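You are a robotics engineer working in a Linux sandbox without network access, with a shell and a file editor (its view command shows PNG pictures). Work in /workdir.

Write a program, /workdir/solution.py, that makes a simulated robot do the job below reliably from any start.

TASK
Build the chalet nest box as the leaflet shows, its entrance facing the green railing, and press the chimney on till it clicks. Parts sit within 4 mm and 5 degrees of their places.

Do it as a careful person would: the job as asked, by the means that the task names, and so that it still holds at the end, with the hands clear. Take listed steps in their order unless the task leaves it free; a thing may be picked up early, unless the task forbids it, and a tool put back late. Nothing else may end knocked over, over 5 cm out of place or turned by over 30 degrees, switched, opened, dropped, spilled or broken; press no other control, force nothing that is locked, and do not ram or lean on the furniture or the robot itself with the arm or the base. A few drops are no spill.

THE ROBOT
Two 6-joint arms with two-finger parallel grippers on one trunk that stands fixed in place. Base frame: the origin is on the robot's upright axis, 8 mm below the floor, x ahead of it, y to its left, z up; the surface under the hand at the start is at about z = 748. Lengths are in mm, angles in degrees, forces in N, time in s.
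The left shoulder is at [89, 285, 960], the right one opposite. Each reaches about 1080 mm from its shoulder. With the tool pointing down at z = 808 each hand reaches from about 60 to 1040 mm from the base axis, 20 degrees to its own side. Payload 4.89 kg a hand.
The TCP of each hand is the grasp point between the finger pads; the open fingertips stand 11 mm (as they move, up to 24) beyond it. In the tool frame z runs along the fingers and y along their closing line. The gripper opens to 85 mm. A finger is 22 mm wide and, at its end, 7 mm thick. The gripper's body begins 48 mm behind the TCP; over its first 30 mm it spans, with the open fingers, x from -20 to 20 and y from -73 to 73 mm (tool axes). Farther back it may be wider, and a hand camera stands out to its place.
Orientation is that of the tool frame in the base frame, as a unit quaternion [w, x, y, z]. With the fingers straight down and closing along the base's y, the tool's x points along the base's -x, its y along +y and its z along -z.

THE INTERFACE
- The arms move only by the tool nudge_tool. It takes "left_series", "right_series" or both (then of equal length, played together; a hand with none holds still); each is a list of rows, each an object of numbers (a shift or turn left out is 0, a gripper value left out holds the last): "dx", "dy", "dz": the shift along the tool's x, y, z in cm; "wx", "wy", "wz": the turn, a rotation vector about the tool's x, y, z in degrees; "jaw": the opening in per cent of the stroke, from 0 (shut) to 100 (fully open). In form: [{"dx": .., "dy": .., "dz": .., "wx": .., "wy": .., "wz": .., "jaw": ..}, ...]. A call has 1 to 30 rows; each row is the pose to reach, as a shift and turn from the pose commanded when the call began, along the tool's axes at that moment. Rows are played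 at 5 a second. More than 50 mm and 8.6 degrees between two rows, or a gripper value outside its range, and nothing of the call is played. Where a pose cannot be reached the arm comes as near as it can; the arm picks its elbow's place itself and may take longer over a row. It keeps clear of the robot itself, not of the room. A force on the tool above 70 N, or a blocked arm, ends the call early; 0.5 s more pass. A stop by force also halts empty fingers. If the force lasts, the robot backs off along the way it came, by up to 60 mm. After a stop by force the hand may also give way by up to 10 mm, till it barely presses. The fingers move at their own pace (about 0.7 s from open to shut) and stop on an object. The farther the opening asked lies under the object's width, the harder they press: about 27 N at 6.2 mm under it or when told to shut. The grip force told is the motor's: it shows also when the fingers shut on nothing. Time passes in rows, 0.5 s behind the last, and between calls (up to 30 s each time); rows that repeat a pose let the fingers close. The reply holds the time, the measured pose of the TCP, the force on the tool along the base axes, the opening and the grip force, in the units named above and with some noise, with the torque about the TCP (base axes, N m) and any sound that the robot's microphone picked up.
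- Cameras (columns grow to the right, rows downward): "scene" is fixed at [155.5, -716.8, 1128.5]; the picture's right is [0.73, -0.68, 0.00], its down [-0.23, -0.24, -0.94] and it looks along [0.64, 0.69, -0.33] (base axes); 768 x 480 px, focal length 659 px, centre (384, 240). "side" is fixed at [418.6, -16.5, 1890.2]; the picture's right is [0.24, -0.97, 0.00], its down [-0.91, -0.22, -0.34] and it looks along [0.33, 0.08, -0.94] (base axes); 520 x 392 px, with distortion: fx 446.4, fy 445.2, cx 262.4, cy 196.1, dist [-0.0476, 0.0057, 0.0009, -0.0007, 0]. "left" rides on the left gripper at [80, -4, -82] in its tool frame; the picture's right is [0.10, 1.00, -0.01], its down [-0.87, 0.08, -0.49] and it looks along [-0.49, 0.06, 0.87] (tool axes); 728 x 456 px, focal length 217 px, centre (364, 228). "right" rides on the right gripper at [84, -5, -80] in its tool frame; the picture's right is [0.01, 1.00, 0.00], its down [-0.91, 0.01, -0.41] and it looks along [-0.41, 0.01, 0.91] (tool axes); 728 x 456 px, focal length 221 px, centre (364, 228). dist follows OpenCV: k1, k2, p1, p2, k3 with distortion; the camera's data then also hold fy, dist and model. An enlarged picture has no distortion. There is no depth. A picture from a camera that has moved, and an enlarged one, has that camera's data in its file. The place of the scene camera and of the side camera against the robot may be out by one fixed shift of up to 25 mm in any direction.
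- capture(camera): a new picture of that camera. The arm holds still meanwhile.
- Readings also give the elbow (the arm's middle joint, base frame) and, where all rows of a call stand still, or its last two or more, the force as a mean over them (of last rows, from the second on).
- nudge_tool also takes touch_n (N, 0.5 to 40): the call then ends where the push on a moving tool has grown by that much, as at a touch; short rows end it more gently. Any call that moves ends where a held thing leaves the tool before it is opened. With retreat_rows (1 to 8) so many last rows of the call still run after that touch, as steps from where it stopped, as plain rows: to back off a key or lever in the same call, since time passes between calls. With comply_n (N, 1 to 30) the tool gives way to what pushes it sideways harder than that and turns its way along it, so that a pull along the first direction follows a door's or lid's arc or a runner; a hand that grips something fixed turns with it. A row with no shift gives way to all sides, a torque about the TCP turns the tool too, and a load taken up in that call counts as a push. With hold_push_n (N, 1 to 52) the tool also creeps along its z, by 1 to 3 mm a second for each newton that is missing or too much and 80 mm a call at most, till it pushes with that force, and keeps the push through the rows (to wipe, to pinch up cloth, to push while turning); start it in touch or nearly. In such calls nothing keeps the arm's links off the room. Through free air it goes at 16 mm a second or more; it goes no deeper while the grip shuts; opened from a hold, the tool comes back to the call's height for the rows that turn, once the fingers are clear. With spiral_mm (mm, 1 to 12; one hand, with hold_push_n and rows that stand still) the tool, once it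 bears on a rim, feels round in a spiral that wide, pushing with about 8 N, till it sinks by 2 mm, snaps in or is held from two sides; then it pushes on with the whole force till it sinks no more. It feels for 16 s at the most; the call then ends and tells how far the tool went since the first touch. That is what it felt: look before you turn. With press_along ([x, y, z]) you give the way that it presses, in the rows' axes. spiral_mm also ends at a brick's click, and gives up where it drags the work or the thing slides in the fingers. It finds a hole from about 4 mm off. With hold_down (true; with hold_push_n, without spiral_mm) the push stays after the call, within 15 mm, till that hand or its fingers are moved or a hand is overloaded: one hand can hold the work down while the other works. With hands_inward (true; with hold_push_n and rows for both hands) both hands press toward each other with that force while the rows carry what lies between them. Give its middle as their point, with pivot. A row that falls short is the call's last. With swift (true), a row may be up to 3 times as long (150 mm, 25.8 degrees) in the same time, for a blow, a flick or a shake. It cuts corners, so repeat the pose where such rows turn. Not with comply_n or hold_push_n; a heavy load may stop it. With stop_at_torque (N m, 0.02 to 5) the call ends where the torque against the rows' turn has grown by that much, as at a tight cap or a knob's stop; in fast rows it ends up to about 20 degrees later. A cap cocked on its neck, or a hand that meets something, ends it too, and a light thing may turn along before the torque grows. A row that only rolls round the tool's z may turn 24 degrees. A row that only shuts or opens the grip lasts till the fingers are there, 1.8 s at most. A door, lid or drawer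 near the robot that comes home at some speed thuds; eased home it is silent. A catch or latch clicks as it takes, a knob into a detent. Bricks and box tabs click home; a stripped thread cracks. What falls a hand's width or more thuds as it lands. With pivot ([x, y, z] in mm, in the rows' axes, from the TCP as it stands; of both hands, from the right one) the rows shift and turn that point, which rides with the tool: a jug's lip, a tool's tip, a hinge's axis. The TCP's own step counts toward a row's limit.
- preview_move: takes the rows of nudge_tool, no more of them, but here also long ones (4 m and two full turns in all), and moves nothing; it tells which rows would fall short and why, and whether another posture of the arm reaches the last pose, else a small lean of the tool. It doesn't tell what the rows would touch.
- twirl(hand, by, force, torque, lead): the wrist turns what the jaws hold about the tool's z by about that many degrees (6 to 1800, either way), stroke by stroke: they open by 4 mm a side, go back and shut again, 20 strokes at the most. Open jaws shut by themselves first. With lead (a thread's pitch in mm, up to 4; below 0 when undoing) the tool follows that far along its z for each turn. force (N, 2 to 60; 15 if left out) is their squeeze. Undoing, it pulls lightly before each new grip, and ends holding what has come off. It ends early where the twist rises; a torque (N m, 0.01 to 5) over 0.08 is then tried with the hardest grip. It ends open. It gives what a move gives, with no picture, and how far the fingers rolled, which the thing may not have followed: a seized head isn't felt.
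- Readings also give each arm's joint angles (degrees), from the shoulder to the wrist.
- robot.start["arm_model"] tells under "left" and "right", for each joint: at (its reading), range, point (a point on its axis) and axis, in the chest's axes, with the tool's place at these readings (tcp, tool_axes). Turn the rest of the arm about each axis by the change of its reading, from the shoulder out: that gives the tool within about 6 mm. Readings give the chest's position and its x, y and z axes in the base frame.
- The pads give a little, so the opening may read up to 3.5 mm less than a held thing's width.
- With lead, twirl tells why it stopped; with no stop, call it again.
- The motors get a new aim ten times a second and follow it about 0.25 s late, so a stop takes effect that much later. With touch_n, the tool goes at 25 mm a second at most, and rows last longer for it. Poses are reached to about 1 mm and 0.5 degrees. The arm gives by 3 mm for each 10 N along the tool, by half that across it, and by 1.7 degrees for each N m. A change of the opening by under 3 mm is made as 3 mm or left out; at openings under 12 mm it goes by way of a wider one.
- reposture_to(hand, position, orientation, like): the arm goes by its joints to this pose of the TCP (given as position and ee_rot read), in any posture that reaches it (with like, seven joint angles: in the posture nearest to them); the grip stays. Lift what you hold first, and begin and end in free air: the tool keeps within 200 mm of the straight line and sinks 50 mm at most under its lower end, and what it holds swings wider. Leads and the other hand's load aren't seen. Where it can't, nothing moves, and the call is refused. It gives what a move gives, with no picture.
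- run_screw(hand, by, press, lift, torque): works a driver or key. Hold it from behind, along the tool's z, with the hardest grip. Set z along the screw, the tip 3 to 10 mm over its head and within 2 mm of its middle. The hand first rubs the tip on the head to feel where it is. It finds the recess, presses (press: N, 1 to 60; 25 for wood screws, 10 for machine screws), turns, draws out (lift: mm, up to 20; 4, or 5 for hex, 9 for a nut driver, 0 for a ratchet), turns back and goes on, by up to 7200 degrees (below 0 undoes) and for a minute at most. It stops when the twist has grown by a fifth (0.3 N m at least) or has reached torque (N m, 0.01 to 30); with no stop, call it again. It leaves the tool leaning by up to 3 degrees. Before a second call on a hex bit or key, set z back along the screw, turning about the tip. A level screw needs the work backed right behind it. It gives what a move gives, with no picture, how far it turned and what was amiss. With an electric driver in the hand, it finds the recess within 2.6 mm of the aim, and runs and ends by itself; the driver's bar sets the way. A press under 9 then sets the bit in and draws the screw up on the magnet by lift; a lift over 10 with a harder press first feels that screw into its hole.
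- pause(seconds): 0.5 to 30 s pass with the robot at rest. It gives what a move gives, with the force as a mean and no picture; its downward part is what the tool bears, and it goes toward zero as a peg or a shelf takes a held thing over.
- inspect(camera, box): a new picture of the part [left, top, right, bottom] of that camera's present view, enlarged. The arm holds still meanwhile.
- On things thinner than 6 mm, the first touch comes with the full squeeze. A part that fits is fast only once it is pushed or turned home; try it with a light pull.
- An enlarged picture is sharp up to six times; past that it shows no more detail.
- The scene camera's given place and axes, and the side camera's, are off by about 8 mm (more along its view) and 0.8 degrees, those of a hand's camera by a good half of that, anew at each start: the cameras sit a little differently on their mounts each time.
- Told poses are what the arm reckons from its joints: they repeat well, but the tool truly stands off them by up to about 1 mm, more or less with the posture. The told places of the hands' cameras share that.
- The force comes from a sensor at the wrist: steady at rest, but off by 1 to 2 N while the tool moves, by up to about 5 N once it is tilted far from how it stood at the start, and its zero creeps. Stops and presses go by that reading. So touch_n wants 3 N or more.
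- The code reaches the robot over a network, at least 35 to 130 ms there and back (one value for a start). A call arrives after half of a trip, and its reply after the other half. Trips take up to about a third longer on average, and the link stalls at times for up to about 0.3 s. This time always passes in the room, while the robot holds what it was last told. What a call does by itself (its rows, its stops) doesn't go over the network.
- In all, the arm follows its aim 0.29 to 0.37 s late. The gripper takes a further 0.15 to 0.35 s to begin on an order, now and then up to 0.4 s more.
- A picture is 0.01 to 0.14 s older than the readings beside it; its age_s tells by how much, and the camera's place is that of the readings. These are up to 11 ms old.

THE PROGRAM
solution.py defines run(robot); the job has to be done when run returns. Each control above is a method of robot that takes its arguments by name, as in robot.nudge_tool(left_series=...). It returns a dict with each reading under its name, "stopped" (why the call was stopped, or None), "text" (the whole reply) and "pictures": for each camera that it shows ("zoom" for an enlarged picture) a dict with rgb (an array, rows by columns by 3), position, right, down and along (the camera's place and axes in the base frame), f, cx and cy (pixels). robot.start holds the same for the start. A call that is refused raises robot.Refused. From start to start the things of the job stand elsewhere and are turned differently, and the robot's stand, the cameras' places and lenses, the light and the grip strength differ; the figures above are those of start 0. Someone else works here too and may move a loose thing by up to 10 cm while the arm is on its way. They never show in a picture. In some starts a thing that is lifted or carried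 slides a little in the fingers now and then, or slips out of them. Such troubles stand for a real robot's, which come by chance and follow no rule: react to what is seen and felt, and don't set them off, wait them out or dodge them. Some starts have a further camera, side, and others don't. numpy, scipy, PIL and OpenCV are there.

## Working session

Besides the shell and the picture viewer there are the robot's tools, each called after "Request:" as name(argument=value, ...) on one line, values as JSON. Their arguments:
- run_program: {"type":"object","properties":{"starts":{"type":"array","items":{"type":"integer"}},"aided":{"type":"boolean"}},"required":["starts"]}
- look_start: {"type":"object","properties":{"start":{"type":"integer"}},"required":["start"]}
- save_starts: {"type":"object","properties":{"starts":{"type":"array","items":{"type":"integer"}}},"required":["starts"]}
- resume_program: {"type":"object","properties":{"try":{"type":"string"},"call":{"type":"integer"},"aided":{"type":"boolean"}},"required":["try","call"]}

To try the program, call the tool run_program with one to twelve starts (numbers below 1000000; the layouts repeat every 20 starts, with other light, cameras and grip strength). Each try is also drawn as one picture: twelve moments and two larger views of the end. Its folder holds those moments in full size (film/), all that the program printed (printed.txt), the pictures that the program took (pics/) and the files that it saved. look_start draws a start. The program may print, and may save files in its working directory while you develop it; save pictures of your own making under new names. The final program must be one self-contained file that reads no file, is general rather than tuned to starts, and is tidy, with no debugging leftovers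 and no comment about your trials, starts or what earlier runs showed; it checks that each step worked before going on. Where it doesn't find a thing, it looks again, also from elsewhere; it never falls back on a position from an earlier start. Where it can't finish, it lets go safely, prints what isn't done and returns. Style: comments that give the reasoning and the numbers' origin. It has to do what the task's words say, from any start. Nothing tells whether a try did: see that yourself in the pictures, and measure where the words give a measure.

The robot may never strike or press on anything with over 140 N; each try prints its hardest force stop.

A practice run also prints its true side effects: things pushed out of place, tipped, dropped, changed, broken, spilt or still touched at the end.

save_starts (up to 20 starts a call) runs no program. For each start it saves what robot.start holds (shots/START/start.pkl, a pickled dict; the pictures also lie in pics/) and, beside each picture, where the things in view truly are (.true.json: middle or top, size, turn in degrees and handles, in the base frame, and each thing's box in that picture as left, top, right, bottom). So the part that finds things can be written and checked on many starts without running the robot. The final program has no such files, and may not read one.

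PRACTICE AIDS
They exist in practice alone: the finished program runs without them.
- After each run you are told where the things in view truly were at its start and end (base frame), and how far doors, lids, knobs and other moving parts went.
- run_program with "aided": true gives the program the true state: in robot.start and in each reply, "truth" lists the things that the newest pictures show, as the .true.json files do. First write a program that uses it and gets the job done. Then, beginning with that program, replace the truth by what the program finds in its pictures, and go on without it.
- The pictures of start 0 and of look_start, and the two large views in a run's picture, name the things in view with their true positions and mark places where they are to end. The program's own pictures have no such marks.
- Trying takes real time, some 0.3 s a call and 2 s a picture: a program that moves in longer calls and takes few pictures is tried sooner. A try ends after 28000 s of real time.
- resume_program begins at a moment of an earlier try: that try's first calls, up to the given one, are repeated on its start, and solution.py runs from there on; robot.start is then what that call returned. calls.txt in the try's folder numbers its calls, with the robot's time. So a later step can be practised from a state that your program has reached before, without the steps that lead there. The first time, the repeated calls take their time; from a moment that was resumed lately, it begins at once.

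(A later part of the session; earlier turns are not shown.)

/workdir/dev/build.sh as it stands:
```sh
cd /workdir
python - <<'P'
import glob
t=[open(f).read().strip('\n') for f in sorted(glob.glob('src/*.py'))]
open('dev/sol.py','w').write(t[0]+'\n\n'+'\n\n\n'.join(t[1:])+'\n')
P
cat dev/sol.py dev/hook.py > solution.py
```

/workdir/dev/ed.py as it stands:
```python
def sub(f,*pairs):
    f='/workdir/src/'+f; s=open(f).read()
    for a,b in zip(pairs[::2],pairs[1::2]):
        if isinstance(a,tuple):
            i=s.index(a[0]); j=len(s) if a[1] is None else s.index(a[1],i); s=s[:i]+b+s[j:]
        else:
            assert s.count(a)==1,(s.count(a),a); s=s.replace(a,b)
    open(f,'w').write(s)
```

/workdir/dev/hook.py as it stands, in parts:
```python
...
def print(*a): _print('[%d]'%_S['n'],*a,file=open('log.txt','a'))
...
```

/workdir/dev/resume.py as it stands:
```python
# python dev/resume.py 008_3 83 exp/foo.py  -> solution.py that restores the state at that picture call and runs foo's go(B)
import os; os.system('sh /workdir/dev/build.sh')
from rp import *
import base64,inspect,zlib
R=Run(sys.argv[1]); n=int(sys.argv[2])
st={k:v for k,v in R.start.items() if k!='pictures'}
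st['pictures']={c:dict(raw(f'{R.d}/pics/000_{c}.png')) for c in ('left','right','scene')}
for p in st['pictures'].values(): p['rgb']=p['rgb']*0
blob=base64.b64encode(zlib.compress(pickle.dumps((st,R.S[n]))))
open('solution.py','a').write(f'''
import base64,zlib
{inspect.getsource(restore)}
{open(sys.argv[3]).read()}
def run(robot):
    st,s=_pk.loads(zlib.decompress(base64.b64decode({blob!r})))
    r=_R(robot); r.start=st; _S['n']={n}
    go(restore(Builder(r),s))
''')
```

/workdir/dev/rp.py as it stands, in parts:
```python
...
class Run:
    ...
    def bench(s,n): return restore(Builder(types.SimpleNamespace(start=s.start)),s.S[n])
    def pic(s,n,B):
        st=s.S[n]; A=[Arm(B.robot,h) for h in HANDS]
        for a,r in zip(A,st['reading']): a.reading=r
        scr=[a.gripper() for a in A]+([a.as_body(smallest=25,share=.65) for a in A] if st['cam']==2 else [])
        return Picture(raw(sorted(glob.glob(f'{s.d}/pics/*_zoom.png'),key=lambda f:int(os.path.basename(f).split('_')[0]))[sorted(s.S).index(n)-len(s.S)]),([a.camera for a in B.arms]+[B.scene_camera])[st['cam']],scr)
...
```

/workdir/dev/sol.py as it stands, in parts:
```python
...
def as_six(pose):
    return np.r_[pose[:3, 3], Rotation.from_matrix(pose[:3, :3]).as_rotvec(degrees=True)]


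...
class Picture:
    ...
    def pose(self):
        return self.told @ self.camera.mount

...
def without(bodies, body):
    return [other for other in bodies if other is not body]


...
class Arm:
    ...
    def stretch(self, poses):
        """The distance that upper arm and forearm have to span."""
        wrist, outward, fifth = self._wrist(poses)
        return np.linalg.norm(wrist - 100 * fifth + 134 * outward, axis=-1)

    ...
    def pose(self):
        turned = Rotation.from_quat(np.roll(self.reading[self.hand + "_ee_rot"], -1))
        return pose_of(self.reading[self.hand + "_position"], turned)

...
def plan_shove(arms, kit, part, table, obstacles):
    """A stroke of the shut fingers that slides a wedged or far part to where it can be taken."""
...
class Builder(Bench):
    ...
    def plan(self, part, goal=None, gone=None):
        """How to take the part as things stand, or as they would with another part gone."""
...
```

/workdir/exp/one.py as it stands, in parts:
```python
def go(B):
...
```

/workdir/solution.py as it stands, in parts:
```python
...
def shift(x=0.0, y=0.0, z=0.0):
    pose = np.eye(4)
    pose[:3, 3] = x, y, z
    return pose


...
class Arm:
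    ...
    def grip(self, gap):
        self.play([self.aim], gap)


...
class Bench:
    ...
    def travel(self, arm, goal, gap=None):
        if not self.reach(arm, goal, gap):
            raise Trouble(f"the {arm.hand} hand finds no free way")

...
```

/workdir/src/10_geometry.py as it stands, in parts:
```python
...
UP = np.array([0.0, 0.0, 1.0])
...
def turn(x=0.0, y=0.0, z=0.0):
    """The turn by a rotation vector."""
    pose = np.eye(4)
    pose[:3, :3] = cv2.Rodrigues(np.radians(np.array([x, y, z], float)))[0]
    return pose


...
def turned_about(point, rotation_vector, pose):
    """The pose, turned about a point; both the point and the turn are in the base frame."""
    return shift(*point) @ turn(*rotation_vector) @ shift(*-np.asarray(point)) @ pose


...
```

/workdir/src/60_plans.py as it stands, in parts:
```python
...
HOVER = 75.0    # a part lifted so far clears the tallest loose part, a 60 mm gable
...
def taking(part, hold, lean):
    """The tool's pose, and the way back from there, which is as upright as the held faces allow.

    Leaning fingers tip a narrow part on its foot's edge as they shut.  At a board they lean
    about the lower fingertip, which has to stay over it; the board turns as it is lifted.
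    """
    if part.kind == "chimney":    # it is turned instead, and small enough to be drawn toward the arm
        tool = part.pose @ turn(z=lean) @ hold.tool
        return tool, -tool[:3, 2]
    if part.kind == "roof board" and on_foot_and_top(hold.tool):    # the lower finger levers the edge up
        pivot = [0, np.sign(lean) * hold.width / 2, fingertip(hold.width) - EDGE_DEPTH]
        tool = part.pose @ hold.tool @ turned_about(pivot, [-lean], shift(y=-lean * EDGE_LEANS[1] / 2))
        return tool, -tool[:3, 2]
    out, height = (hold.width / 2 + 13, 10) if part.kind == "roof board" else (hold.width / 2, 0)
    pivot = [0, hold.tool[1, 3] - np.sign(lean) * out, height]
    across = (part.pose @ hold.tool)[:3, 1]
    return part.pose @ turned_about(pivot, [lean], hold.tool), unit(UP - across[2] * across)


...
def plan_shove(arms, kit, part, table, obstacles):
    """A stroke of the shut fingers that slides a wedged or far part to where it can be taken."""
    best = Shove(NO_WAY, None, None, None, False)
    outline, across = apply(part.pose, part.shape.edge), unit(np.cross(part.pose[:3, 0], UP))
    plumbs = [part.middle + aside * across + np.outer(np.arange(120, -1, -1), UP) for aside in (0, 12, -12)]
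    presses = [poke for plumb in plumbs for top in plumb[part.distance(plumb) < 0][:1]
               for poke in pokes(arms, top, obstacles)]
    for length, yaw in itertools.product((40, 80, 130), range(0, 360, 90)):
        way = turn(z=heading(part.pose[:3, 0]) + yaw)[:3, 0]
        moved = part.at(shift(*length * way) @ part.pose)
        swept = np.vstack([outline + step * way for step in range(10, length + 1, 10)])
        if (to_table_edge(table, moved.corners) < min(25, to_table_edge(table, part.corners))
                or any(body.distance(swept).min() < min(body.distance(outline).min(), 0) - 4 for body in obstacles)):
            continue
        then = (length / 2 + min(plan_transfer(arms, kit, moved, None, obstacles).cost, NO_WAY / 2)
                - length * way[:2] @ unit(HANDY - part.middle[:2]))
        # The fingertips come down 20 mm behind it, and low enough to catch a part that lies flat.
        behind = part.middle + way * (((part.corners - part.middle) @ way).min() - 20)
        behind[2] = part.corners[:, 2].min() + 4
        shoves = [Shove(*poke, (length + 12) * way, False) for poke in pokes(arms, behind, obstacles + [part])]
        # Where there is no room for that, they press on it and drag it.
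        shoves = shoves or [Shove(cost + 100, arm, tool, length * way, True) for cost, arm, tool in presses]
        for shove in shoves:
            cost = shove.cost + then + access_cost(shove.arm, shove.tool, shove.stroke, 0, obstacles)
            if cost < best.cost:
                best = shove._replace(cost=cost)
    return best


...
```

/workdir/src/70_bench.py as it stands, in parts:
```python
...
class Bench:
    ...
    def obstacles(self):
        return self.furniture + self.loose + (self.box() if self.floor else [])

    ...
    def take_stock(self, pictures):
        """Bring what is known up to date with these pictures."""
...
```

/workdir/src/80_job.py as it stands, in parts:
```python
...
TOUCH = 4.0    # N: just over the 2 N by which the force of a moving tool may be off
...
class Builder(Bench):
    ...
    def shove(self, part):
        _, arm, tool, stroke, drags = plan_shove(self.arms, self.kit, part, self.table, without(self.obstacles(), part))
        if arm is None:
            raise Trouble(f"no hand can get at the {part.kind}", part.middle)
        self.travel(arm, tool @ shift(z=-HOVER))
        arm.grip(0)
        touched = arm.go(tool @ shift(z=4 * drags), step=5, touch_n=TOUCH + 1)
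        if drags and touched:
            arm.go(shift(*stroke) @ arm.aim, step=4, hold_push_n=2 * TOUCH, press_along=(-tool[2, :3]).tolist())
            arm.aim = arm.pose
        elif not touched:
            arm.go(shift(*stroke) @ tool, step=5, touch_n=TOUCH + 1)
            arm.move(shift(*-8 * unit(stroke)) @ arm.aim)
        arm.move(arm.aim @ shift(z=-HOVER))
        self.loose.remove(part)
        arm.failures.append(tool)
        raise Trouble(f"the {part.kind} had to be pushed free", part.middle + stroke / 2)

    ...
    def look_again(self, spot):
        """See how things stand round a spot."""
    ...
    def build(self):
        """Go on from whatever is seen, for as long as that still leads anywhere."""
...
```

```bash
cd /workdir && cat src/50_arms.py; cat dev/rp.py
```

```text
# ======================================================================================
# The arms: what they reach, the room they take up, and how they are moved
# ======================================================================================

STROKE = 85.0
MOST_STRETCH = 808.0    # of 817 mm with a straight elbow: 17 degrees of bend are left
MOST_ROLL = 168.0       # the last joint ends at 175 degrees


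class Trouble(Exception):
    """A step has not worked.  `spot` is where things may no longer be as they were."""

    def __init__(self, message, spot=None):
        super().__init__(message)
        self.spot = spot


def hand_spheres(gap):
    """Spheres (x, y, z, radius) round the fingers, knuckles, body and camera, in the tool frame."""
    inner, tip = gap / 2, fingertip(gap)
    # Small ones mark a finger's corners: it is 7 mm thick at the tip, 13.5 mm from 7 mm behind it.
    half = [(x, inner + out - 1, tip - back - 1, 1.2) for x in (-10, -3.5, 3.5, 10)
            for out, back in ((2, 0), (7, 0), (13, 7), (13.5, 20), (13.5, 33))]
    half += [(0, inner + 7, tip - 15, 6.5), (0, inner + 16, tip - 52, 18),
             (0, inner / 2 + 44, tip / 2 - 62, 13), (0, 55, -70, 19), (0, 20, -68, 19)]
    middle = [(0, 0, -120, 42), (0, 0, -160, 42), (0, 0, -200, 45), (-45, 0, -103, 25),
              (55, -4, -105, 15), (92, -4, -95, 28)]
    return np.vstack([half, np.array(half) * [1, -1, 1, 1], middle])


class Arm:
    """One arm.  Its geometry takes single tool poses as well as arrays of them."""

    def __init__(self, robot, hand):
        self.robot, self.hand, self.side = robot, hand, SIDE[hand]
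        self.camera = Camera()
        model = robot.start["arm_model"][hand]
        self.base = np.add(robot.start["chest position"], model["point"][0])
        self.reading = robot.start
        self.aim = self.pose    # the pose last commanded, from which rows are counted
        self.held = None        # a body whose pose is given in the tool frame
        self.skew = 0.0         # by how many degrees it may stand askew between the pads
        self.failures = []      # the tool's poses at which it came away empty
        self.clicks = 0

    # The links' lengths and offsets below are those between the joint axes of the arm model.

    def _wrist(self, poses):
        """The wrist's centre from the base, the axis of shoulder and elbow, and the fifth axis."""
        wrist = poses[..., :3, 3] - 242 * poses[..., :3, 2] - self.base
        away = np.maximum(np.hypot(wrist[..., 0], wrist[..., 1]), 135)
        azimuth = np.arctan2(wrist[..., 1], wrist[..., 0]) + self.side * np.arcsin(134 / away)
        across = np.stack([-np.sin(azimuth), np.cos(azimuth), 0 * azimuth], -1)
        return wrist, self.side * across, unit(np.cross(poses[..., :3, 2], across))

    def stretch(self, poses):
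        """The distance that upper arm and forearm have to span."""
        wrist, outward, fifth = self._wrist(poses)
        return np.linalg.norm(wrist - 100 * fifth + 134 * outward, axis=-1)

    def roll(self, poses):
        fifth = self._wrist(poses)[2]
        return np.degrees(np.arctan2(dot(fifth, poses[..., :3, 1]), -dot(fifth, poses[..., :3, 0])))

    def reaches(self, poses):
        return (self.stretch(poses) < MOST_STRETCH) & (np.abs(self.roll(poses)) < MOST_ROLL)

    def posed(self, position, pointing, roll):
        """The tool's pose from where it points and the angle of the last joint."""
        pose = shift(*position) @ turn(*swing(-UP, pointing)) @ turn(y=180)
        return pose @ turn(z=roll - self.roll(pose))

    def spheres(self, poses, gap):
        """Centres (poses x spheres x 3) and radii of spheres round hand, wrist and forearm."""
        hand = hand_spheres(gap)
        wrist, outward, fifth = self._wrist(poses)
        knee = wrist - 100 * fifth
        end = knee + 134 * outward
        span = np.linalg.norm(end, axis=-1, keepdims=True)
        along = np.minimum((span ** 2 + 425 ** 2 - 392 ** 2) / (2 * span), 425)
        elbow = (along * end + np.sqrt(425 ** 2 - along ** 2) * np.cross(end, self.side * outward)) / span
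        links = [wrist, knee] + [end + share * (elbow - end) for share in np.linspace(0, 1, 6)]
        centres = hand[:, :3] @ poses[:, :3, :3].transpose(0, 2, 1) + poses[:, None, :3, 3]
        return (np.concatenate([centres, np.stack(links, 1) + self.base], 1),
                np.r_[hand[:, 3], 68, 68, 68, 55, 55, 55, 60, 75])

    def clearance(self, poses, gap, obstacles, held=None):
        """The least distance from the obstacles at each of the poses."""
        centres, radii = self.spheres(poses, gap)
        if held is not None:
            points = apply(held.pose, held.shape.edge[::2])
            points = points @ poses[:, :3, :3].transpose(0, 2, 1) + poses[:, None, :3, 3]
            centres, radii = np.concatenate([centres, points], 1), np.r_[radii, np.zeros(points.shape[1])]
        radii = np.broadcast_to(radii, centres.shape[:2])
        gaps = np.full(radii.shape, 60.0)
        for body in obstacles:
            close = np.linalg.norm(centres - body.middle, axis=2) < body.shape.radius + radii + gaps
            gaps[close] = np.minimum(gaps[close], body.distance(centres[close]) - radii[close])
        return gaps.min(1)

    def as_body(self, pose=None, smallest=5.0, grown=0.0, share=1.0):
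        """Cubes round the arm's spheres, of those from a radius on; at a share of 0.65, of their outline."""
        pose = self.pose if pose is None else pose
        centres, radii = self.spheres(pose[None], self.gap)
        cubes = [block(*np.c_[centre - half, centre + half]) for centre, half in
                 zip(apply(inverse(pose), centres[0, radii >= smallest]), share * radii[radii >= smallest] + grown)]
        return Body("arm", Shape(cubes, visible=False), pose)

    def load(self):
        """The held part, in the base frame."""
        return self.held.at(self.pose @ self.held.pose)

    def gripper(self):
        return Body("gripper", gripper_shape(self.gap), self.pose, margin=2.5)

    def way(self, start, goal, step=45.0, angle=8.0):
        """Poses along a straight line, on which the last joint never passes its stop."""
        rolls = self.roll(start), self.roll(goal)
        count = int(np.linalg.norm(goal[:3, 3] - start[:3, 3]) / step) + 1
        while True:
            poses = np.array([self.posed(blend[:, 3], blend[:, 2], roll) for blend, roll in
                              zip(np.linspace(start[:3], goal[:3], count + 1), np.linspace(*rolls, count + 1))])
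            turns = Rotation.from_matrix(poses[1:, :3, :3] @ poses[:-1, :3, :3].transpose(0, 2, 1))
            excess = np.degrees(turns.magnitude().max()) / angle
            if excess <= 1:
                return poses[1:]
            count = int(count * min(excess, 4)) + 1

    @property
    def pose(self):
        turned = Rotation.from_quat(np.roll(self.reading[self.hand + "_ee_rot"], -1))
        return pose_of(self.reading[self.hand + "_position"], turned)

    @property
    def gap(self):
        return self.reading[self.hand + "_finger_gap"]

    @property
    def force(self):
        return np.array(self.reading[self.hand + "_force"])

    @property
    def moment(self):
        """About the TCP, in N mm."""
        return 1000 * np.array(self.reading[self.hand + "_moment"])

    def play(self, poses, gap=None, **options):
        """Go through the poses, a row each.  Returns why the arm stopped early, or None."""
        for first in range(0, len(poses), 20):    # 20 rows turn by less than 180 degrees
            rows = []
            for pose in poses[first:first + 20]:
                six = as_six(inverse(self.aim) @ pose) / [10, 10, 10, 1, 1, 1]
                rows.append(dict(zip(("dx", "dy", "dz", "wx", "wy", "wz"), six.tolist())))
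                if gap is not None:
                    rows[-1]["jaw"] = float(100 * gap / STROKE)
            self.reading = self.robot.nudge_tool(**{self.hand + "_series": rows}, **options)
            stopped = self.reading["stopped"]
            self.clicks += len(re.findall(r"heard.*(snap|click)", self.reading["text"]))
            if self.held and ("left the tool" in (stopped or "") or self.gap < 5):
                part, self.held, self.aim = self.load(), None, self.pose
                raise Trouble(f"the {part.kind} slipped out of the fingers", part.middle)
            if stopped:    # the commanded pose then lies on the line, as far along as the tool got
                line = unit(pose[:3, 3] - self.aim[:3, 3])
                pose = shift(*line * dot(self.pose[:3, 3] - pose[:3, 3], line)) @ pose
            # The joints stick by up to 1 mm and half a degree, which is no error of the aim.
            miss = as_six(inverse(pose) @ self.pose)
            lost = np.abs(miss / [3, 3, 3, 1.2, 1.2, 1.2]).max() > 1 and np.linalg.norm(self.force) < 10
            self.aim = pose @ motion(miss * (1 if lost else 0.1))
            if stopped:
                return stopped
        return None

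    def go(self, goal, step=45.0, gap=None, **options):
        return self.play(self.way(self.aim, goal, step), gap, **options)

    def move(self, goal, step=45.0):
        """Go where nothing should be in the way."""
        if self.go(goal, step):
            raise Trouble(self.reading["stopped"], self.pose[:3, 3])

    def grip(self, gap):
        self.play([self.aim], gap)


from data import *
import pickle,types
np.set_printoptions(suppress=True,precision=1,linewidth=200)
def states(d):
    f=open(d+'/states.pkl','rb'); S={}
    while True:
        try: s=pickle.load(f); S[s['n']]=s
        except EOFError: return S
def restore(B,s):
    for c,m,g in zip([a.camera for a in B.arms]+[B.scene_camera],s['mount'],s['grey']): c.mount=m; c.grey=g
    for a,aim,r in zip(B.arms,s['aim'],s['reading']): a.aim=aim; a.reading=r
    if s['table'] is not None: B.table=s['table']; k=s.get('leafsize',205)/209; B.furniture=furniture_at(B.table,Body('l',Shape([block((0,303*k),(-209*k,209*k),(-3,0),pose=shift(z=5)@turn(y=-60))],visible=False),s['leaflet']@shift(0 if 'v2' in s else -3)))
    if s['scale']:
        B.kit=Kit(s['scale']); B.floor=B.kit.body('floor',s['floor']); B.loose=[B.kit.body(*b) for b in s['loose']]; B.built=[B.kit.body(*min(B.kit.steps,key=lambda st:np.abs(st[1]-b[1]).sum())) for b in s['built']]
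        for a,h in zip(B.arms,s['held']): a.held=h and B.kit.body(*h)
    return B
class Run:
    def __init__(s,d):
        s.d=d if '/' in d else 'runs/'+d.replace('_','_start'); s.S=states(s.d); s.n=int(s.d.split('start')[1].split('_')[0]); s.start=pickle.load(open(f'shots/{s.n%20}/start.pkl','rb'))
    def bench(s,n): return restore(Builder(types.SimpleNamespace(start=s.start)),s.S[n])
    def pic(s,n,B):
        st=s.S[n]; A=[Arm(B.robot,h) for h in HANDS]
        for a,r in zip(A,st['reading']): a.reading=r
        scr=[a.gripper() for a in A]+([a.as_body(smallest=25,share=.65) for a in A] if st['cam']==2 else [])
        return Picture(raw(sorted(glob.glob(f'{s.d}/pics/*_zoom.png'),key=lambda f:int(os.path.basename(f).split('_')[0]))[sorted(s.S).index(n)-len(s.S)]),([a.camera for a in B.arms]+[B.scene_camera])[st['cam']],scr)
    def show(s,n,B=None,plain=False):
        B=B or s.bench(n); p=s.pic(n,B)
        if plain: p.screens=[]
        im=draw(p,[] if plain or not B.kit else B.standing()+B.box()+[a.held.at(a.pose@a.held.pose) for a in B.arms if a.held]); cv2.putText(im,f'{s.n}:{n} '+s.S[n]['by'],(3,14),0,.5,(0,255,255)); return im
def sheet(ims,n=2,k=1,f='v/a.jpg'):
    ims=[cv2.resize(i,(int(728*k),int(456*k)),interpolation=cv2.INTER_AREA if k<1 else cv2.INTER_CUBIC) for i in ims]; ims+=[ims[0]*0]*(-len(ims)%n)
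    cv2.imwrite(f,np.vstack([np.hstack(ims[i:i+n]) for i in range(0,len(ims),n)]),[1,92])
if __name__=='__main__':
    ims=[]
    for a in sys.argv[1:]:
        if '_' in a: R=Run(a); continue
        n=int(a.rstrip('p')); ims.append(R.show(min(R.S,key=lambda k:abs(k-n)),plain=a[-1]=='p'))
    sheet(ims,*((2,1) if len(ims)<5 else (3,.75)))
def replay(R,n):
    """bench at picture call n whose look/watch give the recorded pictures in turn"""
    B=R.bench(n); q=[k for k in sorted(R.S) if k>=n]
    B.look=lambda *a,**k:R.pic(q.pop(0),B); B.watch=B.look; return B
```

```bash
cd /workdir && cat > exp/sh1.py <<'E'
import sys; sys.path.insert(0,'dev')
from rp import *
for d,n,kind in (('044_232',615,'chimney'),('044_232',647,'chimney'),('044_229',491,None),('044_221',254,'short log')):
    R=Run(d); n=min(R.S,key=lambda k:abs(k-n)); B=R.bench(n)
    print(d,n,[(p.kind,p.middle) for p in B.loose], as_six(B.table))
E
python exp/sh1.py; awk -F'[][]' '$2>=470 && $2<=540' runs/044_start229/log.txt | cut -c1-200;  awk -F'[][]' '$2>=235 && $2<=345' runs/044_start221/log.txt | cut -c1-200; python dev/rp.py 044_232 615 623 625 631
```

```text
044_232 615 [] [717.8  49.4 733.    0.    0.    8.2]
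044_232 647 [] [717.8  49.4 733.    0.    0.    8.2]
044_229 491 [] [756.8  92.5 741.6   0.    0.   12.8]
044_221 254 [('roof board', array([ 486.1, -413.6,  744.1])), ('long log', array([ 776.9, -168.4,  753.1])), ('plain gable', array([501.2, 339.2, 762.9])), ('ridge beam', array([802.5, 319.1, 755.6])), ('entrance gable', array([ 704.9, -157.7,  762.9])), ('roof board', array([611.3, 549.5, 743.9])), ('chimney', array([ 686.7, -448.4,  751.6])), ('short log', array([779.6,  85.6, 739.8])), ('long log', array([533.9, 208.6, 752.7]))] [598.1  44.  733.    0.    0.    0.8]
[470]   meas floor [ 0.1 -0.3 -0.   0.1] held [-0.1 -0.1 -0.3 -0.   0.1  0. ] sup 0.74 box 0.70
[474]   confirm 0.77 [-0.1 -0.8  1.1  0.  -0.2  0.7] box 0.78 
[474] PICK chimney [ 910.2 -291.5  761.9] right cost 53 pitch -24 lean 0 gap 42 [ 0.   5.4 44.5]
[476]   sight True 0.69
[478]   sight True 0.69
[481]   picked d [ 0.9 -1.2  0.  -0.   0.   0.2] gap 30.1 sup 0.69
[483]   !! ['heard: thud']
[483] DROP chimney seat [ 867. -222.  868.] 
[483] dropped; going on from there
[491] stock: missing [] new [('chimney', array([ 983., -191.,  760.]), array([-0. , -1. ,  0.1]), '0.58')] gone []
[491] GET_AT chimney [ 983.2 -190.9  759.7]
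[497] the chimney had to be pushed free; going on from there
[505] stock: missing [] new [('chimney', array([ 977., -194.,  759.]), array([-0. , -1. ,  0.1]), '0.69')] gone []
[505] GET_AT chimney [ 977.5 -193.8  759.4]
[513] the chimney had to be pushed free; going on from there
[523] stock: missing [] new [('chimney', array([ 857., -235.,  759.]), array([0. , 1. , 0.1]), '0.64')] gone []
[523] PICK chimney [ 857.3 -234.6  758.8] right cost 68 pitch -24 lean 0 gap 42 [ 0.   5.4 44.5]
[525]   sight True 0.84
[527]   sight True 0.84
[530]   picked d [ 0.1 -0.1  0.4  0.   0.1  0. ] gap 30.1 sup 0.84
[534]   meas floor [-0.8 -0.8  1.5 -0. ] held [ 0.6 -0.2 -0.7 -0.6  0.   0. ] sup 0.73 box 0.71
[537]   meas floor [-0.   0.3  0.4 -0. ] held [-0.5  0.1  0.3  0.3  0.   0. ] sup 0.70 box 0.72
[235]   sight True 0.83 0.36 0.41
[237]   sight True 0.84 0.42 0.38
[240]   picked d [ 0.  -0.1  0.2 -0.   0.   0. ] gap 14.0 sup 0.38
[243]   meas floor [0.2 0.3 0.7 0.1] held [ 0.5  0.3  0.5 -0.  -0.  -0. ] sup 0.81 box 0.58
[246]   meas floor [0.2 0.1 0.2 0. ] held [ 0.4 -0.   0.3 -0.  -0.1  0. ] sup 0.82 box 0.57
[249]   down [ 0.4  0.4 -0.1 -0.1 -0.1  0.2] aim [0. 0. 0.] F [-0.6 -1.   6.5] [ True  True]
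[254]   confirm 0.86 [ 0.3 -0.1 -0.3 -0.2 -0.2  0.2] box 0.58 
[254] GET_AT short log [779.6  85.6 739.8]
[261] the short log had to be pushed free; going on from there
[271]   confirm 0.10 [ 2.1 -2.3  7.9  0.2 -2.5 -0.4] box 0.61 NOT BUILT
[271] stock: missing [] new [('short log', array([780.,  40., 740.]), array([-0., -1.,  0.]), '0.64')] gone []
[272]   confirm 0.72 [ 0.3 -0.2  0.2  0.  -0.   0.2] box 0.59 
[272] GET_AT short log [779.9  39.8 739.8]
[278] the short log had to be pushed free; going on from there
[287]   confirm 0.17 [ 2.8  1.4 -7.3  0.1  0.3  0. ] box 0.61 NOT BUILT
[287] stock: missing [] new [('short log', array([778.,  80., 740.]), array([0., 1., 0.]), '0.62')] gone []
[288]   confirm 0.62 [ 0.2 -0.1  0.1  0.  -0.1  0.1] box 0.63 
[288] GET_AT short log [778.5  79.7 739.9]
[295] the short log had to be pushed free; going on from there
[306]   confirm 0.15 [-0.2  1.5 -5.7 -0.1 -1.7 -0.3] box 0.64 NOT BUILT
[306] stock: missing [] new [('short log', array([776.,  33., 740.]), array([-0.,  1.,  0.]), '0.66')] gone []
[307]   confirm 0.73 [ 0.2 -0.2  0.1  0.1 -0.2  0.1] box 0.64 
[307] GET_AT short log [776.2  32.8 739.9]
[314] the short log had to be pushed free; going on from there
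[323]   confirm 0.16 [-1.5 -1.4 -3.3  0.1  7.7  0.5] box 0.66 NOT BUILT
[323] stock: missing [] new [('short log', array([778.,  72., 740.]), array([-0., -1.,  0.]), '0.61')] gone []
[324]   confirm 0.76 [ 0.2 -0.1 -0.   0.  -0.1  0.1] box 0.67 
[324] GET_AT short log [778.2  71.9 740. ]
[330] the short log had to be pushed free; going on from there
[341]   confirm 0.17 [ 1.8  0.2 -5.5  0.2 -2.2 -0.2] box 0.65 NOT BUILT
[341] stock: missing [] new [('short log', array([775.,  26., 740.]), array([-0.,  1.,  0.]), '0.58')] gone []
[342]   confirm 0.72 [ 0.2 -0.2  0.1  0.  -0.   0.2] box 0.65 
[342] PICK short log [775.2  26.2 739.9] right cost 1262 pitch -0 lean 0 gap 46 [-72.3  25.8  19.8]
[345]   sight True 0.82 0.44 0.55
```

View /workdir/v/a.jpg

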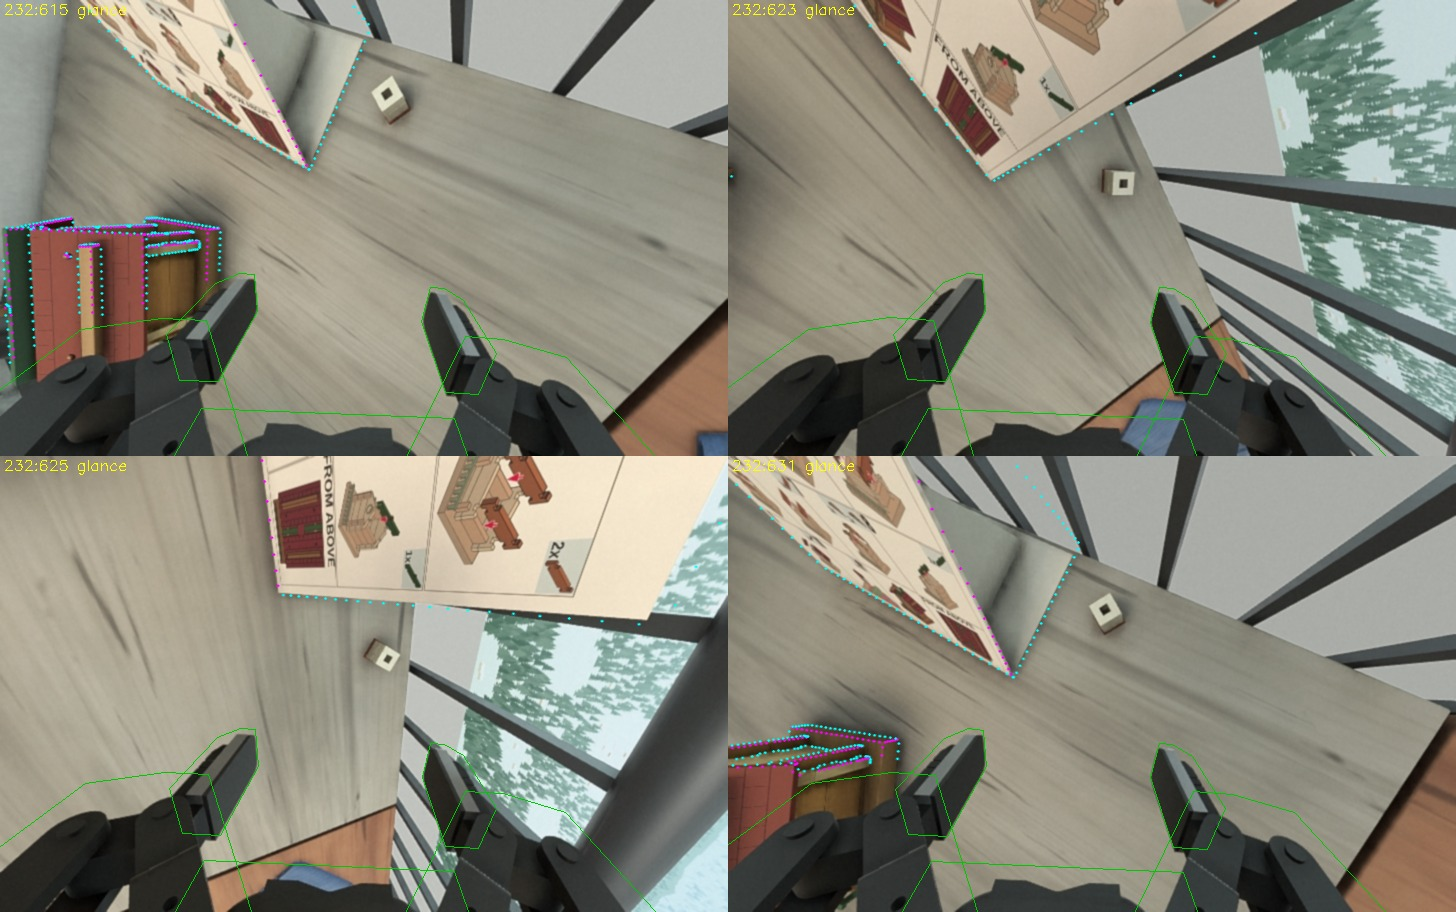

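```bash
cd /workdir && cat > exp/sh1.py <<'E'
import sys; sys.path.insert(0,'dev')
from rp import *
def after(R,n):
    ks=[k for k in sorted(R.S) if k<=n][-4:]
    B=R.bench(n); P=[R.pic(k,B) for k in ks]; B.look=lambda *a,**k:P[-1]; B.watch=B.look
    B.glance=lambda *a,**k:P[-1]
    B.take_stock(P); return B
if __name__=='__main__':
  for d,n,kind in (('044_232',615,'chimney'),('044_232',647,'chimney'),('044_229',491,'chimney'),('044_229',505,'chimney'),('044_221',254,'short log'),('044_221',272,'short log')):
    R=Run(d); n=min(R.S,key=lambda k:abs(k-n)); B=R.bench(n)
    if not B.loose: B=after(R,n)
    p=[p for p in B.loose if p.kind==kind][0]
    s=plan_shove(B.arms,B.kit,p,B.table,without(B.obstacles(),p))
    print(d,n,p.middle,'cost',s.cost,s.arm.hand,'tool',s.tool[:3,3],s.tool[:3,2],s.tool[:3,1],'stroke',s.stroke,'drags',s.drags, 'stretch',s.arm.stretch(s.tool),'floor',B.floor.middle)
E
python exp/sh1.py; grep -n "def take_stock" -A32 src/70_bench.py
```

```text
044_232 615 [1085.9 -177.8  752.7] cost 298.87383122104774 right tool [1063.6 -175.5  792.4] [ 0.7  0.2 -0.7] [0.7 0.2 0.7] stroke [-72.5  33.8   0. ] drags True stretch 783.0359701533129 floor [617.2   6.  760.2]
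044_232 647 [1097.  -180.4  752.9] cost 316.266321361422 right tool [1079.3 -179.9  796.6] [ 0.7  0.2 -0.7] [0.3 0.8 0.5] stroke [-72.3  34.2   0. ] drags True stretch 797.0359291225125 floor [617.2   6.  760.2]
044_229 491 [ 983.2 -190.9  759.7] cost 136.31330482625663 right tool [1014.6 -175.1  775.5] [ 0.5  0.1 -0.9] [ 0.8 -0.5  0.4] stroke [-131.7  -53.    -0. ] drags False stretch 767.7726601341898 floor [805.   98.1 770.1]
044_229 505 [ 977.5 -193.8  759.4] cost 124.60975196323042 right tool [1012.5 -179.9  774.6] [ 0.3  0.1 -0.9] [-0.2  1.   0. ] stroke [-131.5  -53.5   -0. ] drags False stretch 795.5868026132712 floor [804.8  98.2 769.5]
044_221 254 [779.6  85.6 739.8] cost 550.228266414052 left tool [776.2 179.8 760.6] [ 0. -0. -1.] [0.3 0.9 0. ] stroke [  1.9 -52.    0. ] drags False stretch 644.8825336120015 floor [613.9  27.7 760.7]
044_221 272 [779.9  39.8 739.8] cost 739.8892951587882 left tool [776.6  38.  771.4] [ 0.2 -0.1 -1. ] [ 0.3 -1.   0.1] stroke [-0.9 40.   0. ] drags True stretch 660.6373816432929 floor [613.9  27.9 759.8]
212:    def take_stock(self, pictures):
213-        """Bring what is known up to date with these pictures."""
214-        views, before = best_pictures(pictures, self.floor, 4), self.floor.pose
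215-        in_view = np.mean([view.shows(self.floor.corners) for view in views]) > 0.5
216-        if in_view and not self.follow_box(views, self.standing()):
217-            occupancy = Occupancy(pictures, self.table, self.furniture[:1])
218-            for pose in [before] + occupancy.candidates(self.floor.shape, shift(x=-15), [], 3, slack=12):
219-                self.floor.pose = pose
220-                if self.follow_box(views, self.standing(), (16, 16, 0, 0, 0, 6)):
221-                    break
222-            else:
223-                self.floor.pose = before
224-        self.follow_parts(pictures)
225-        self.search(pictures)
226-
227-
```

```bash
cd /workdir && python - <<'E'
import sys; sys.path.insert(0,'dev')
from ed import sub
sub('src/80_job.py','''        self.travel(arm, tool @ shift(z=-HOVER))
        arm.grip(0)
        touched = arm.go(tool @ shift(z=4 * drags), step=5, touch_n=TOUCH + 1)
''','''        self.travel(arm, tool @ shift(z=-HOVER))
        arm.grip(0)
        if drags:    # the fingers come straight down on it: at a slant they would push it away
            arm.go(shift(z=12) @ tool, step=5, touch_n=TOUCH + 1)
        touched = arm.go(shift(z=-8 * drags) @ tool, step=5, touch_n=TOUCH + 1)
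''')
sub('src/60_plans.py','itertools.product((40, 80, 130), range(0, 360, 90))','itertools.product((40, 65, 95, 130), range(0, 360, 90))')
E
python dev/resume.py 044_232 615 exp/one.py; sed -i 's/k\[0\]>5/k[0]>8/' solution.py; tail -20 solution.py | cut -c1-150
```

```text
    if s['scale']:
        B.kit=Kit(s['scale']); B.floor=B.kit.body('floor',s['floor']); B.loose=[B.kit.body(*b) for b in s['loose']]; B.built=[B.kit.body(*min(B.kit.st
        for a,h in zip(B.arms,s['held']): a.held=h and B.kit.body(*h)
    return B

def go(B):
    while B.steps_left()[0][0] in B.missing(): B.built.append(B.kit.body(*B.steps_left()[0]))
    n=len(B.built); B.survey=lambda:None; adv=B.advance; k=[0]
    def advance(*a):
        k[0]+=1
        if len(B.built)>n or k[0]>8: raise SystemExit
        adv(*a)
    B.advance=advance
    try: B.build()
    except SystemExit: pass

def run(robot):
    st,s=_pk.loads(zlib.decompress(base64.b64decode(b'eJzt2HuUXFWZKPDuvE0IjzE4yIi0LAcjkzR5QsLrlAFSmCYhBoJAyIR+nO7qTKer6a4OeWKAPIgUSsyJCoLCAueKdw2gosYR
    r=_R(robot); r.start=st; _S['n']=615
    go(restore(Builder(r),s))Traceback (most recent call last):
  File "<stdin>", line 3, in <module>
  File "/workdir/dev/ed.py", line 2, in sub
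    f='/workdir/src/'+f; s=open(f).read()
                           ~~~~^^^
FileNotFoundError: [Errno 2] No such file or directory: '/workdir/src/src/80_job.py'
```

```bash
cd /workdir && python - <<'E'
import sys; sys.path.insert(0,'dev')
from ed import sub
sub('80_job.py','''        self.travel(arm, tool @ shift(z=-HOVER))
        arm.grip(0)
        touched = arm.go(tool @ shift(z=4 * drags), step=5, touch_n=TOUCH + 1)
''','''        self.travel(arm, tool @ shift(z=-HOVER))
        arm.grip(0)
        if drags:    # the fingers come straight down on it: at a slant they would push it away
            arm.go(shift(z=12) @ tool, step=5, touch_n=TOUCH + 1)
        touched = arm.go(shift(z=-8 * drags) @ tool, step=5, touch_n=TOUCH + 1)
''')
sub('60_plans.py','itertools.product((40, 80, 130), range(0, 360, 90))','itertools.product((40, 65, 95, 130), range(0, 360, 90))')
E
cat > exp/chim.py <<'E'
def go(B):
    B.look_again(np.array([1080.,-178,750]))
    B.survey=lambda:None
    try: B.build()
    except Trouble as t: print(t)
E
python dev/resume.py 044_232 615 exp/chim.py
```

```text
(no output)
```

Request:
resume_program(try="044_start232", call=615, aided=true)

```text
start 232: the program ran to its end; ended at 1397 s after 197 calls; force stops 0; side effects: none; picture: runs/045_start232/film.png
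truly, at the start (base frame, mm): nest box floor middle [617.0, 7.0, 760.0], turned -59.0 degrees; long log middle [633.0, 199.0, 754.0], turned 4.0 degrees; long log middle [856.0, -141.0, 754.0], turned 92.0 degrees; short log middle [610.0, 281.0, 754.0], turned 1.0 degrees; short log middle [952.0, -265.0, 754.0], turned 106.0 degrees; long log middle [721.0, -175.0, 754.0], turned -139.0 degrees; long log middle [568.0, 344.0, 754.0], turned 3.0 degrees; short log middle [842.0, 30.0, 754.0], turned -57.0 degrees; short log middle [826.0, 438.0, 754.0], turned 123.0 degrees; long log middle [898.0, -184.0, 754.0], turned 87.0 degrees; long log middle [820.0, 230.0, 754.0], turned -96.0 degrees; entrance gable middle [660.0, 244.0, 764.0], turned -173.0 degrees; plain gable middle [615.0, 395.0, 764.0], turned -172.0 degrees; ridge beam middle [729.0, -249.0, 756.0], turned -168.0 degrees; roof board middle [559.0, 533.0, 745.0], turned -25.0 degrees; roof board middle [805.0, -418.0, 745.0], turned -124.0 degrees
truly, at the end (base frame, mm): nest box floor middle [617.0, 7.0, 760.0], turned -59.0 degrees; long log middle [602.0, 61.0, 859.0], turned -149.0 degrees; long log middle [659.0, -32.0, 819.0], turned 31.0 degrees; short log middle [573.0, -21.0, 839.0], turned -59.0 degrees; short log middle [688.0, 49.0, 839.0], turned 121.0 degrees; long log middle [658.0, -32.0, 780.0], turned -149.0 degrees; long log middle [602.0, 61.0, 819.0], turned 31.0 degrees; short log middle [688.0, 49.0, 799.0], turned -59.0 degrees; short log middle [572.0, -20.0, 799.0], turned 121.0 degrees; long log middle [658.0, -33.0, 859.0], turned 31.0 degrees; long log middle [602.0, 61.0, 780.0], turned -149.0 degrees; entrance gable middle [573.0, -20.0, 889.0], turned 121.0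 degrees; plain gable middle [688.0, 49.0, 889.0], turned 121.0 degrees; ridge beam middle [630.0, 14.0, 927.0], turned -149.0 degrees; roof board middle [597.0, 70.0, 892.0], turned 121.0 degrees; roof board middle [664.0, -41.0, 892.0], turned -59.0 degrees
```

```bash
cd /workdir && cut -c1-200 runs/045_start232/log.txt
```

```text
[625] stock: missing [] new [('chimney', array([1086., -177.,  752.]), array([ 0., -0., -1.]), '0.50')] gone []
[625] GET_AT chimney [1086.3 -177.4  752.2]
[632] the chimney had to be pushed free; going on from there
[641] stock: missing [] new [('chimney', array([1054., -160.,  748.]), array([-0. , -1. ,  0.1]), '0.66')] gone []
[641] GET_AT chimney [1054.1 -159.6  748.2]
[649] the chimney had to be pushed free; going on from there
[657] stock: missing [] new [('chimney', array([1039., -185.,  748.]), array([ 0. , -1. ,  0.1]), '0.70')] gone []
[657] GET_AT chimney [1039.4 -185.1  748.5]
[663] the chimney had to be pushed free; going on from there
[674] stock: missing [] new [('chimney', array([1024., -171.,  749.]), array([-0. ,  1. ,  0.1]), '0.73')] gone []
[674] GET_AT chimney [1024.  -170.8  748.6]
[682] the chimney had to be pushed free; going on from there
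[690] stock: missing [] new [('chimney', array([1024., -171.,  748.]), array([-0. , -1. ,  0.1]), '0.70')] gone []
[690] GET_AT chimney [1023.9 -170.8  748.1]
[698] the chimney had to be pushed free; going on from there
[706] stock: missing [] new [('chimney', array([1024., -170.,  748.]), array([0. , 1. , 0.1]), '0.69')] gone []
[706] GET_AT chimney [1024.  -170.4  748.2]
[713] the chimney had to be pushed free; going on from there
[721] stock: missing [] new [('chimney', array([1017., -176.,  748.]), array([-0. , -1. ,  0.1]), '0.61')] gone []
[721] GET_AT chimney [1017.2 -175.9  748.3]
[727] the chimney had to be pushed free; going on from there
[735] stock: missing [] new [('chimney', array([ 968., -167.,  749.]), array([0. , 1. , 0.1]), '0.62')] gone []
[735] PICK chimney [ 967.9 -167.5  748.6] right cost 1122 pitch -78 lean 0 gap 40 [ 0.  23.2 11.1]
[737]   sight True 0.60
[739]   sight True 0.67
[742]   picked d [-0.2 -0.2  0.6  0.   0.7  0. ] gap 28.1 sup 0.67
[742] SET_ASIDE
[745]   meas floor [0. 0. 0. 0.] held [-0.8 -0.5  0.  -0.6 -0.  -0. ] sup 0.73 box None
[748] PICK chimney [396.9 -37.6 748.9] right cost 108 pitch -35 lean 0 gap 44 [ 0.   7.5 45.1]
[750]   sight True 0.72
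[752]   sight True 0.71
[755]   picked d [ 0.1  0.   0.1 -0.  -0.6 -0. ] gap 31.6 sup 0.71
[759]   meas floor [ 0.4  0.4  1.1 -0.2] held [-0.1  0.5 -0.5 -4.7 -0.   0. ] sup 0.73 box 0.75
[762]   meas floor [ 0.3 -0.   0.1 -0. ] held [-0.1  0.5  0.2  0.1 -0.   0. ] sup 0.74 box 0.77
[765]   down [-0.4  0.4 11.4 -0.3  0.2  0.1] aim [0. 0. 0.] F [-0.5  0.4  5.2] [ True  True]
[769]   meas floor [-0.1 -0.2 -0.   0. ] held [ 0.2  0.1 -0.2  0.  -0.  -0. ] sup 0.74 box 0.78
[772]   down [ 0.3  0.3 11.7 -0.2 -0.1  0.1] aim [ 0.4 -0.4  0. ] F [-0.6  0.1  5.7] [ True  True]
[776]   meas floor [-0.4  0.1 -0.   0. ] held [-0.  -0.1  0.5 -0.  -0.   0. ] sup 0.69 box 0.77
[779]   down [ 0.   0.6 12.3  0.2  0.1 -0. ] aim [-0.  -1.2  0. ] F [-0.7  0.4  5. ] [ True  True]
[783]   meas floor [-0.2  0.1  0.1  0.1] held [-0.2 -0.3 -0.2  0.  -0.   0. ] sup 0.73 box 0.76
[788]   down [ 0.2 -0.7  1.5 -0.4  0.   0.1] aim [0.4 1.6 0. ] F [-0.2  1.   5.8] [ True  True]
[793]   confirm 0.77 [ 1.  -0.8  1.8 -0.2  0.7 -0.1] box 0.75 
[793] PRESS_CHIMNEY
[798]   !! ['heard: snap']
[810] stock: missing [] new [] gone []
[811]   confirm 0.74 [-0.2 -1.   0.1  0.3 -0.   0.1] box 0.69 
[812]   confirm 0.85 [ 0.1 -1.   0.2  0.   0.1 -0. ] box 0.69 
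```

```bash
cd /workdir && awk '$1>=674 && $1<=713' runs/045_start232/calls.txt | cut -c1-200 | grep -v inspect; cat > exp/sh2.py <<'E'
import sys; sys.path.insert(0,'dev'); sys.path.insert(0,'exp')
from sh1 import *
R=Run('045_232')
for n in (625,641,657,674,690,706,721):
    B=after(R,n); p=B.loose[0]
    s=plan_shove(B.arms,B.kit,p,B.table,without(B.obstacles(),p))
    print(n,p.middle,'z',p.pose[:3,2],'cost %.0f'%s.cost,s.arm.hand,'tool',s.tool[:3,3],s.tool[:3,2].round(2),s.tool[:3,1].round(2),'stroke',s.stroke,'drags',s.drags, 'stretch %.0f'%s.arm.stretch(s.tool))
E
python exp/sh2.py
```

```text
675 1128.2 s nudge_tool
676 1129.5 s nudge_tool
677 1131.5 s nudge_tool
678 1134.9 s nudge_tool
679 1136.6 s nudge_tool
680 1141.4 s nudge_tool
681 1144.8 s nudge_tool
682 1146.0 s nudge_tool
683 1150.2 s nudge_tool
685 1153.6 s nudge_tool
687 1155.9 s nudge_tool
689 1159.3 s nudge_tool
691 1170.3 s nudge_tool
692 1171.7 s nudge_tool
693 1173.7 s nudge_tool
694 1177.0 s nudge_tool
695 1178.7 s nudge_tool
696 1183.5 s nudge_tool
697 1186.8 s nudge_tool
698 1188.0 s nudge_tool
699 1192.3 s nudge_tool
701 1195.6 s nudge_tool
703 1198.6 s nudge_tool
705 1201.3 s nudge_tool
707 1211.7 s nudge_tool
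708 1213.7 s nudge_tool
709 1217.0 s nudge_tool
710 1218.6 s nudge_tool
711 1223.4 s nudge_tool
712 1226.8 s nudge_tool
713 1228.1 s nudge_tool
625 [1086.3 -177.4  752.2] z [ 0.  0. -1.] cost 294 right tool [1069.7 -190.8  791.9] [ 0.7  0.2 -0.7] [0.7 0.2 0.7] stroke [-85.8  40.7   0. ] drags True stretch 786
641 [1054.1 -159.6  748.2] z [ 0.9 -0.5  0.1] cost 325 right tool [1042.7 -162.6  782.9] [ 0.7  0.2 -0.7] [0.7 0.2 0.7] stroke [ -58.6 -116.    -0. ] drags True stretch 767
657 [1039.4 -185.1  748.5] z [ 0.8 -0.6  0.1] cost 203 right tool [1065.2 -211.6  762.9] [ 0.7  0.1 -0.7] [0.3 0.8 0.5] stroke [-117.8   79.4    0. ] drags False stretch 780
674 [1024.  -170.8  748.6] z [ 0.7 -0.7  0.1] cost 259 right tool [1021.8 -171.4  787.6] [ 0.5  0.1 -0.9] [-0.2  1.   0. ] stroke [-91.8 -92.    0. ] drags True stretch 775
690 [1023.9 -170.8  748.1] z [ 0.7 -0.7  0.1] cost 258 right tool [1021.6 -171.4  787.1] [ 0.5  0.1 -0.9] [-0.2  1.   0. ] stroke [-92.1 -91.7  -0. ] drags True stretch 775
706 [1024.  -170.4  748.2] z [ 0.7 -0.7  0.1] cost 259 right tool [1021.8 -171.   787.2] [ 0.5  0.1 -0.9] [-0.2  1.   0. ] stroke [-92.2 -91.7   0. ] drags True stretch 775
721 [1017.2 -175.9  748.3] z [ 1.  -0.2  0.1] cost 186 right tool [1053.7 -183.1  763. ] [ 0.5  0.1 -0.9] [-0.2  1.   0. ] stroke [-140.    23.8    0. ] drags False stretch 805
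```

```bash
cd /workdir && grep -n "def turned_about" -A6 src/10_geometry.py && python - <<'E'
import sys; sys.path.insert(0,'dev')
from ed import sub
sub('60_plans.py','tool = part.pose @ turn(z=lean) @ hold.tool','tool = turned_about(part.middle, lean * UP, part.pose @ hold.tool)')
E
sh dev/build.sh; cat > exp/sh2.py <<'E'
import sys; sys.path.insert(0,'dev'); sys.path.insert(0,'exp')
from sh1 import *
for d,ns in (('045_232',(625,641,657,674,721,735)),('044_229',(491,505,523))):
  R=Run(d)
  for n in ns:
    B=after(R,n); p=B.loose[0]
    s=B.plan(p)
    print(n,p.middle,'z',p.pose[:3,2],'cost %.0f'%s.cost,s.arm and (s.arm.hand,s.lean,s.gap,taking(p,s.hold,s.lean)[0][:3,2].round(2),s.hold.tool[:3,2].round(2)))
E
python exp/sh2.py
```

```text
55:def turned_about(point, rotation_vector, pose):
56-    """The pose, turned about a point; both the point and the turn are in the base frame."""
57-    return shift(*point) @ turn(*rotation_vector) @ shift(*-np.asarray(point)) @ pose
58-
59-
60-def unit(vectors):
61-    return vectors / np.maximum(np.linalg.norm(vectors, axis=-1, keepdims=True), 1e-9)
625 [1086.3 -177.4  752.2] z [ 0.  0. -1.] cost 1000 None
641 [1054.1 -159.6  748.2] z [ 0.9 -0.5  0.1] cost 1000 None
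657 [1039.4 -185.1  748.5] z [ 0.8 -0.6  0.1] cost 1000 None
674 [1024.  -170.8  748.6] z [ 0.7 -0.7  0.1] cost 1000 None
721 [1017.2 -175.9  748.3] z [ 1.  -0.2  0.1] cost 1000 None
735 [ 967.9 -167.5  748.6] z [ 1.  -0.2  0.1] cost 122 ('right', 0, np.float64(39.770400557941656), array([ 0.3, -0. , -1. ]), array([-0. , -1. ,  0.2]))
491 [ 983.2 -190.9  759.7] z [ 0.4 -0.9  0.1] cost 162 ('right', -24, np.float64(51.666370692996274), array([ 0.1,  0.9, -0.5]), array([ 0. ,  0.4, -0.9]))
505 [ 977.5 -193.8  759.4] z [ 0.4 -0.9  0.1] cost 161 ('right', -24, np.float64(51.666370692996274), array([ 0. ,  0.9, -0.5]), array([ 0. ,  0.4, -0.9]))
523 [ 857.3 -234.6  758.8] z [ 0.2 -1.   0.1] cost 53 ('right', 0, np.float64(42.06637069299627), array([-0.2,  0.9, -0.5]), array([-0. , -0.4, -0.9]))
```

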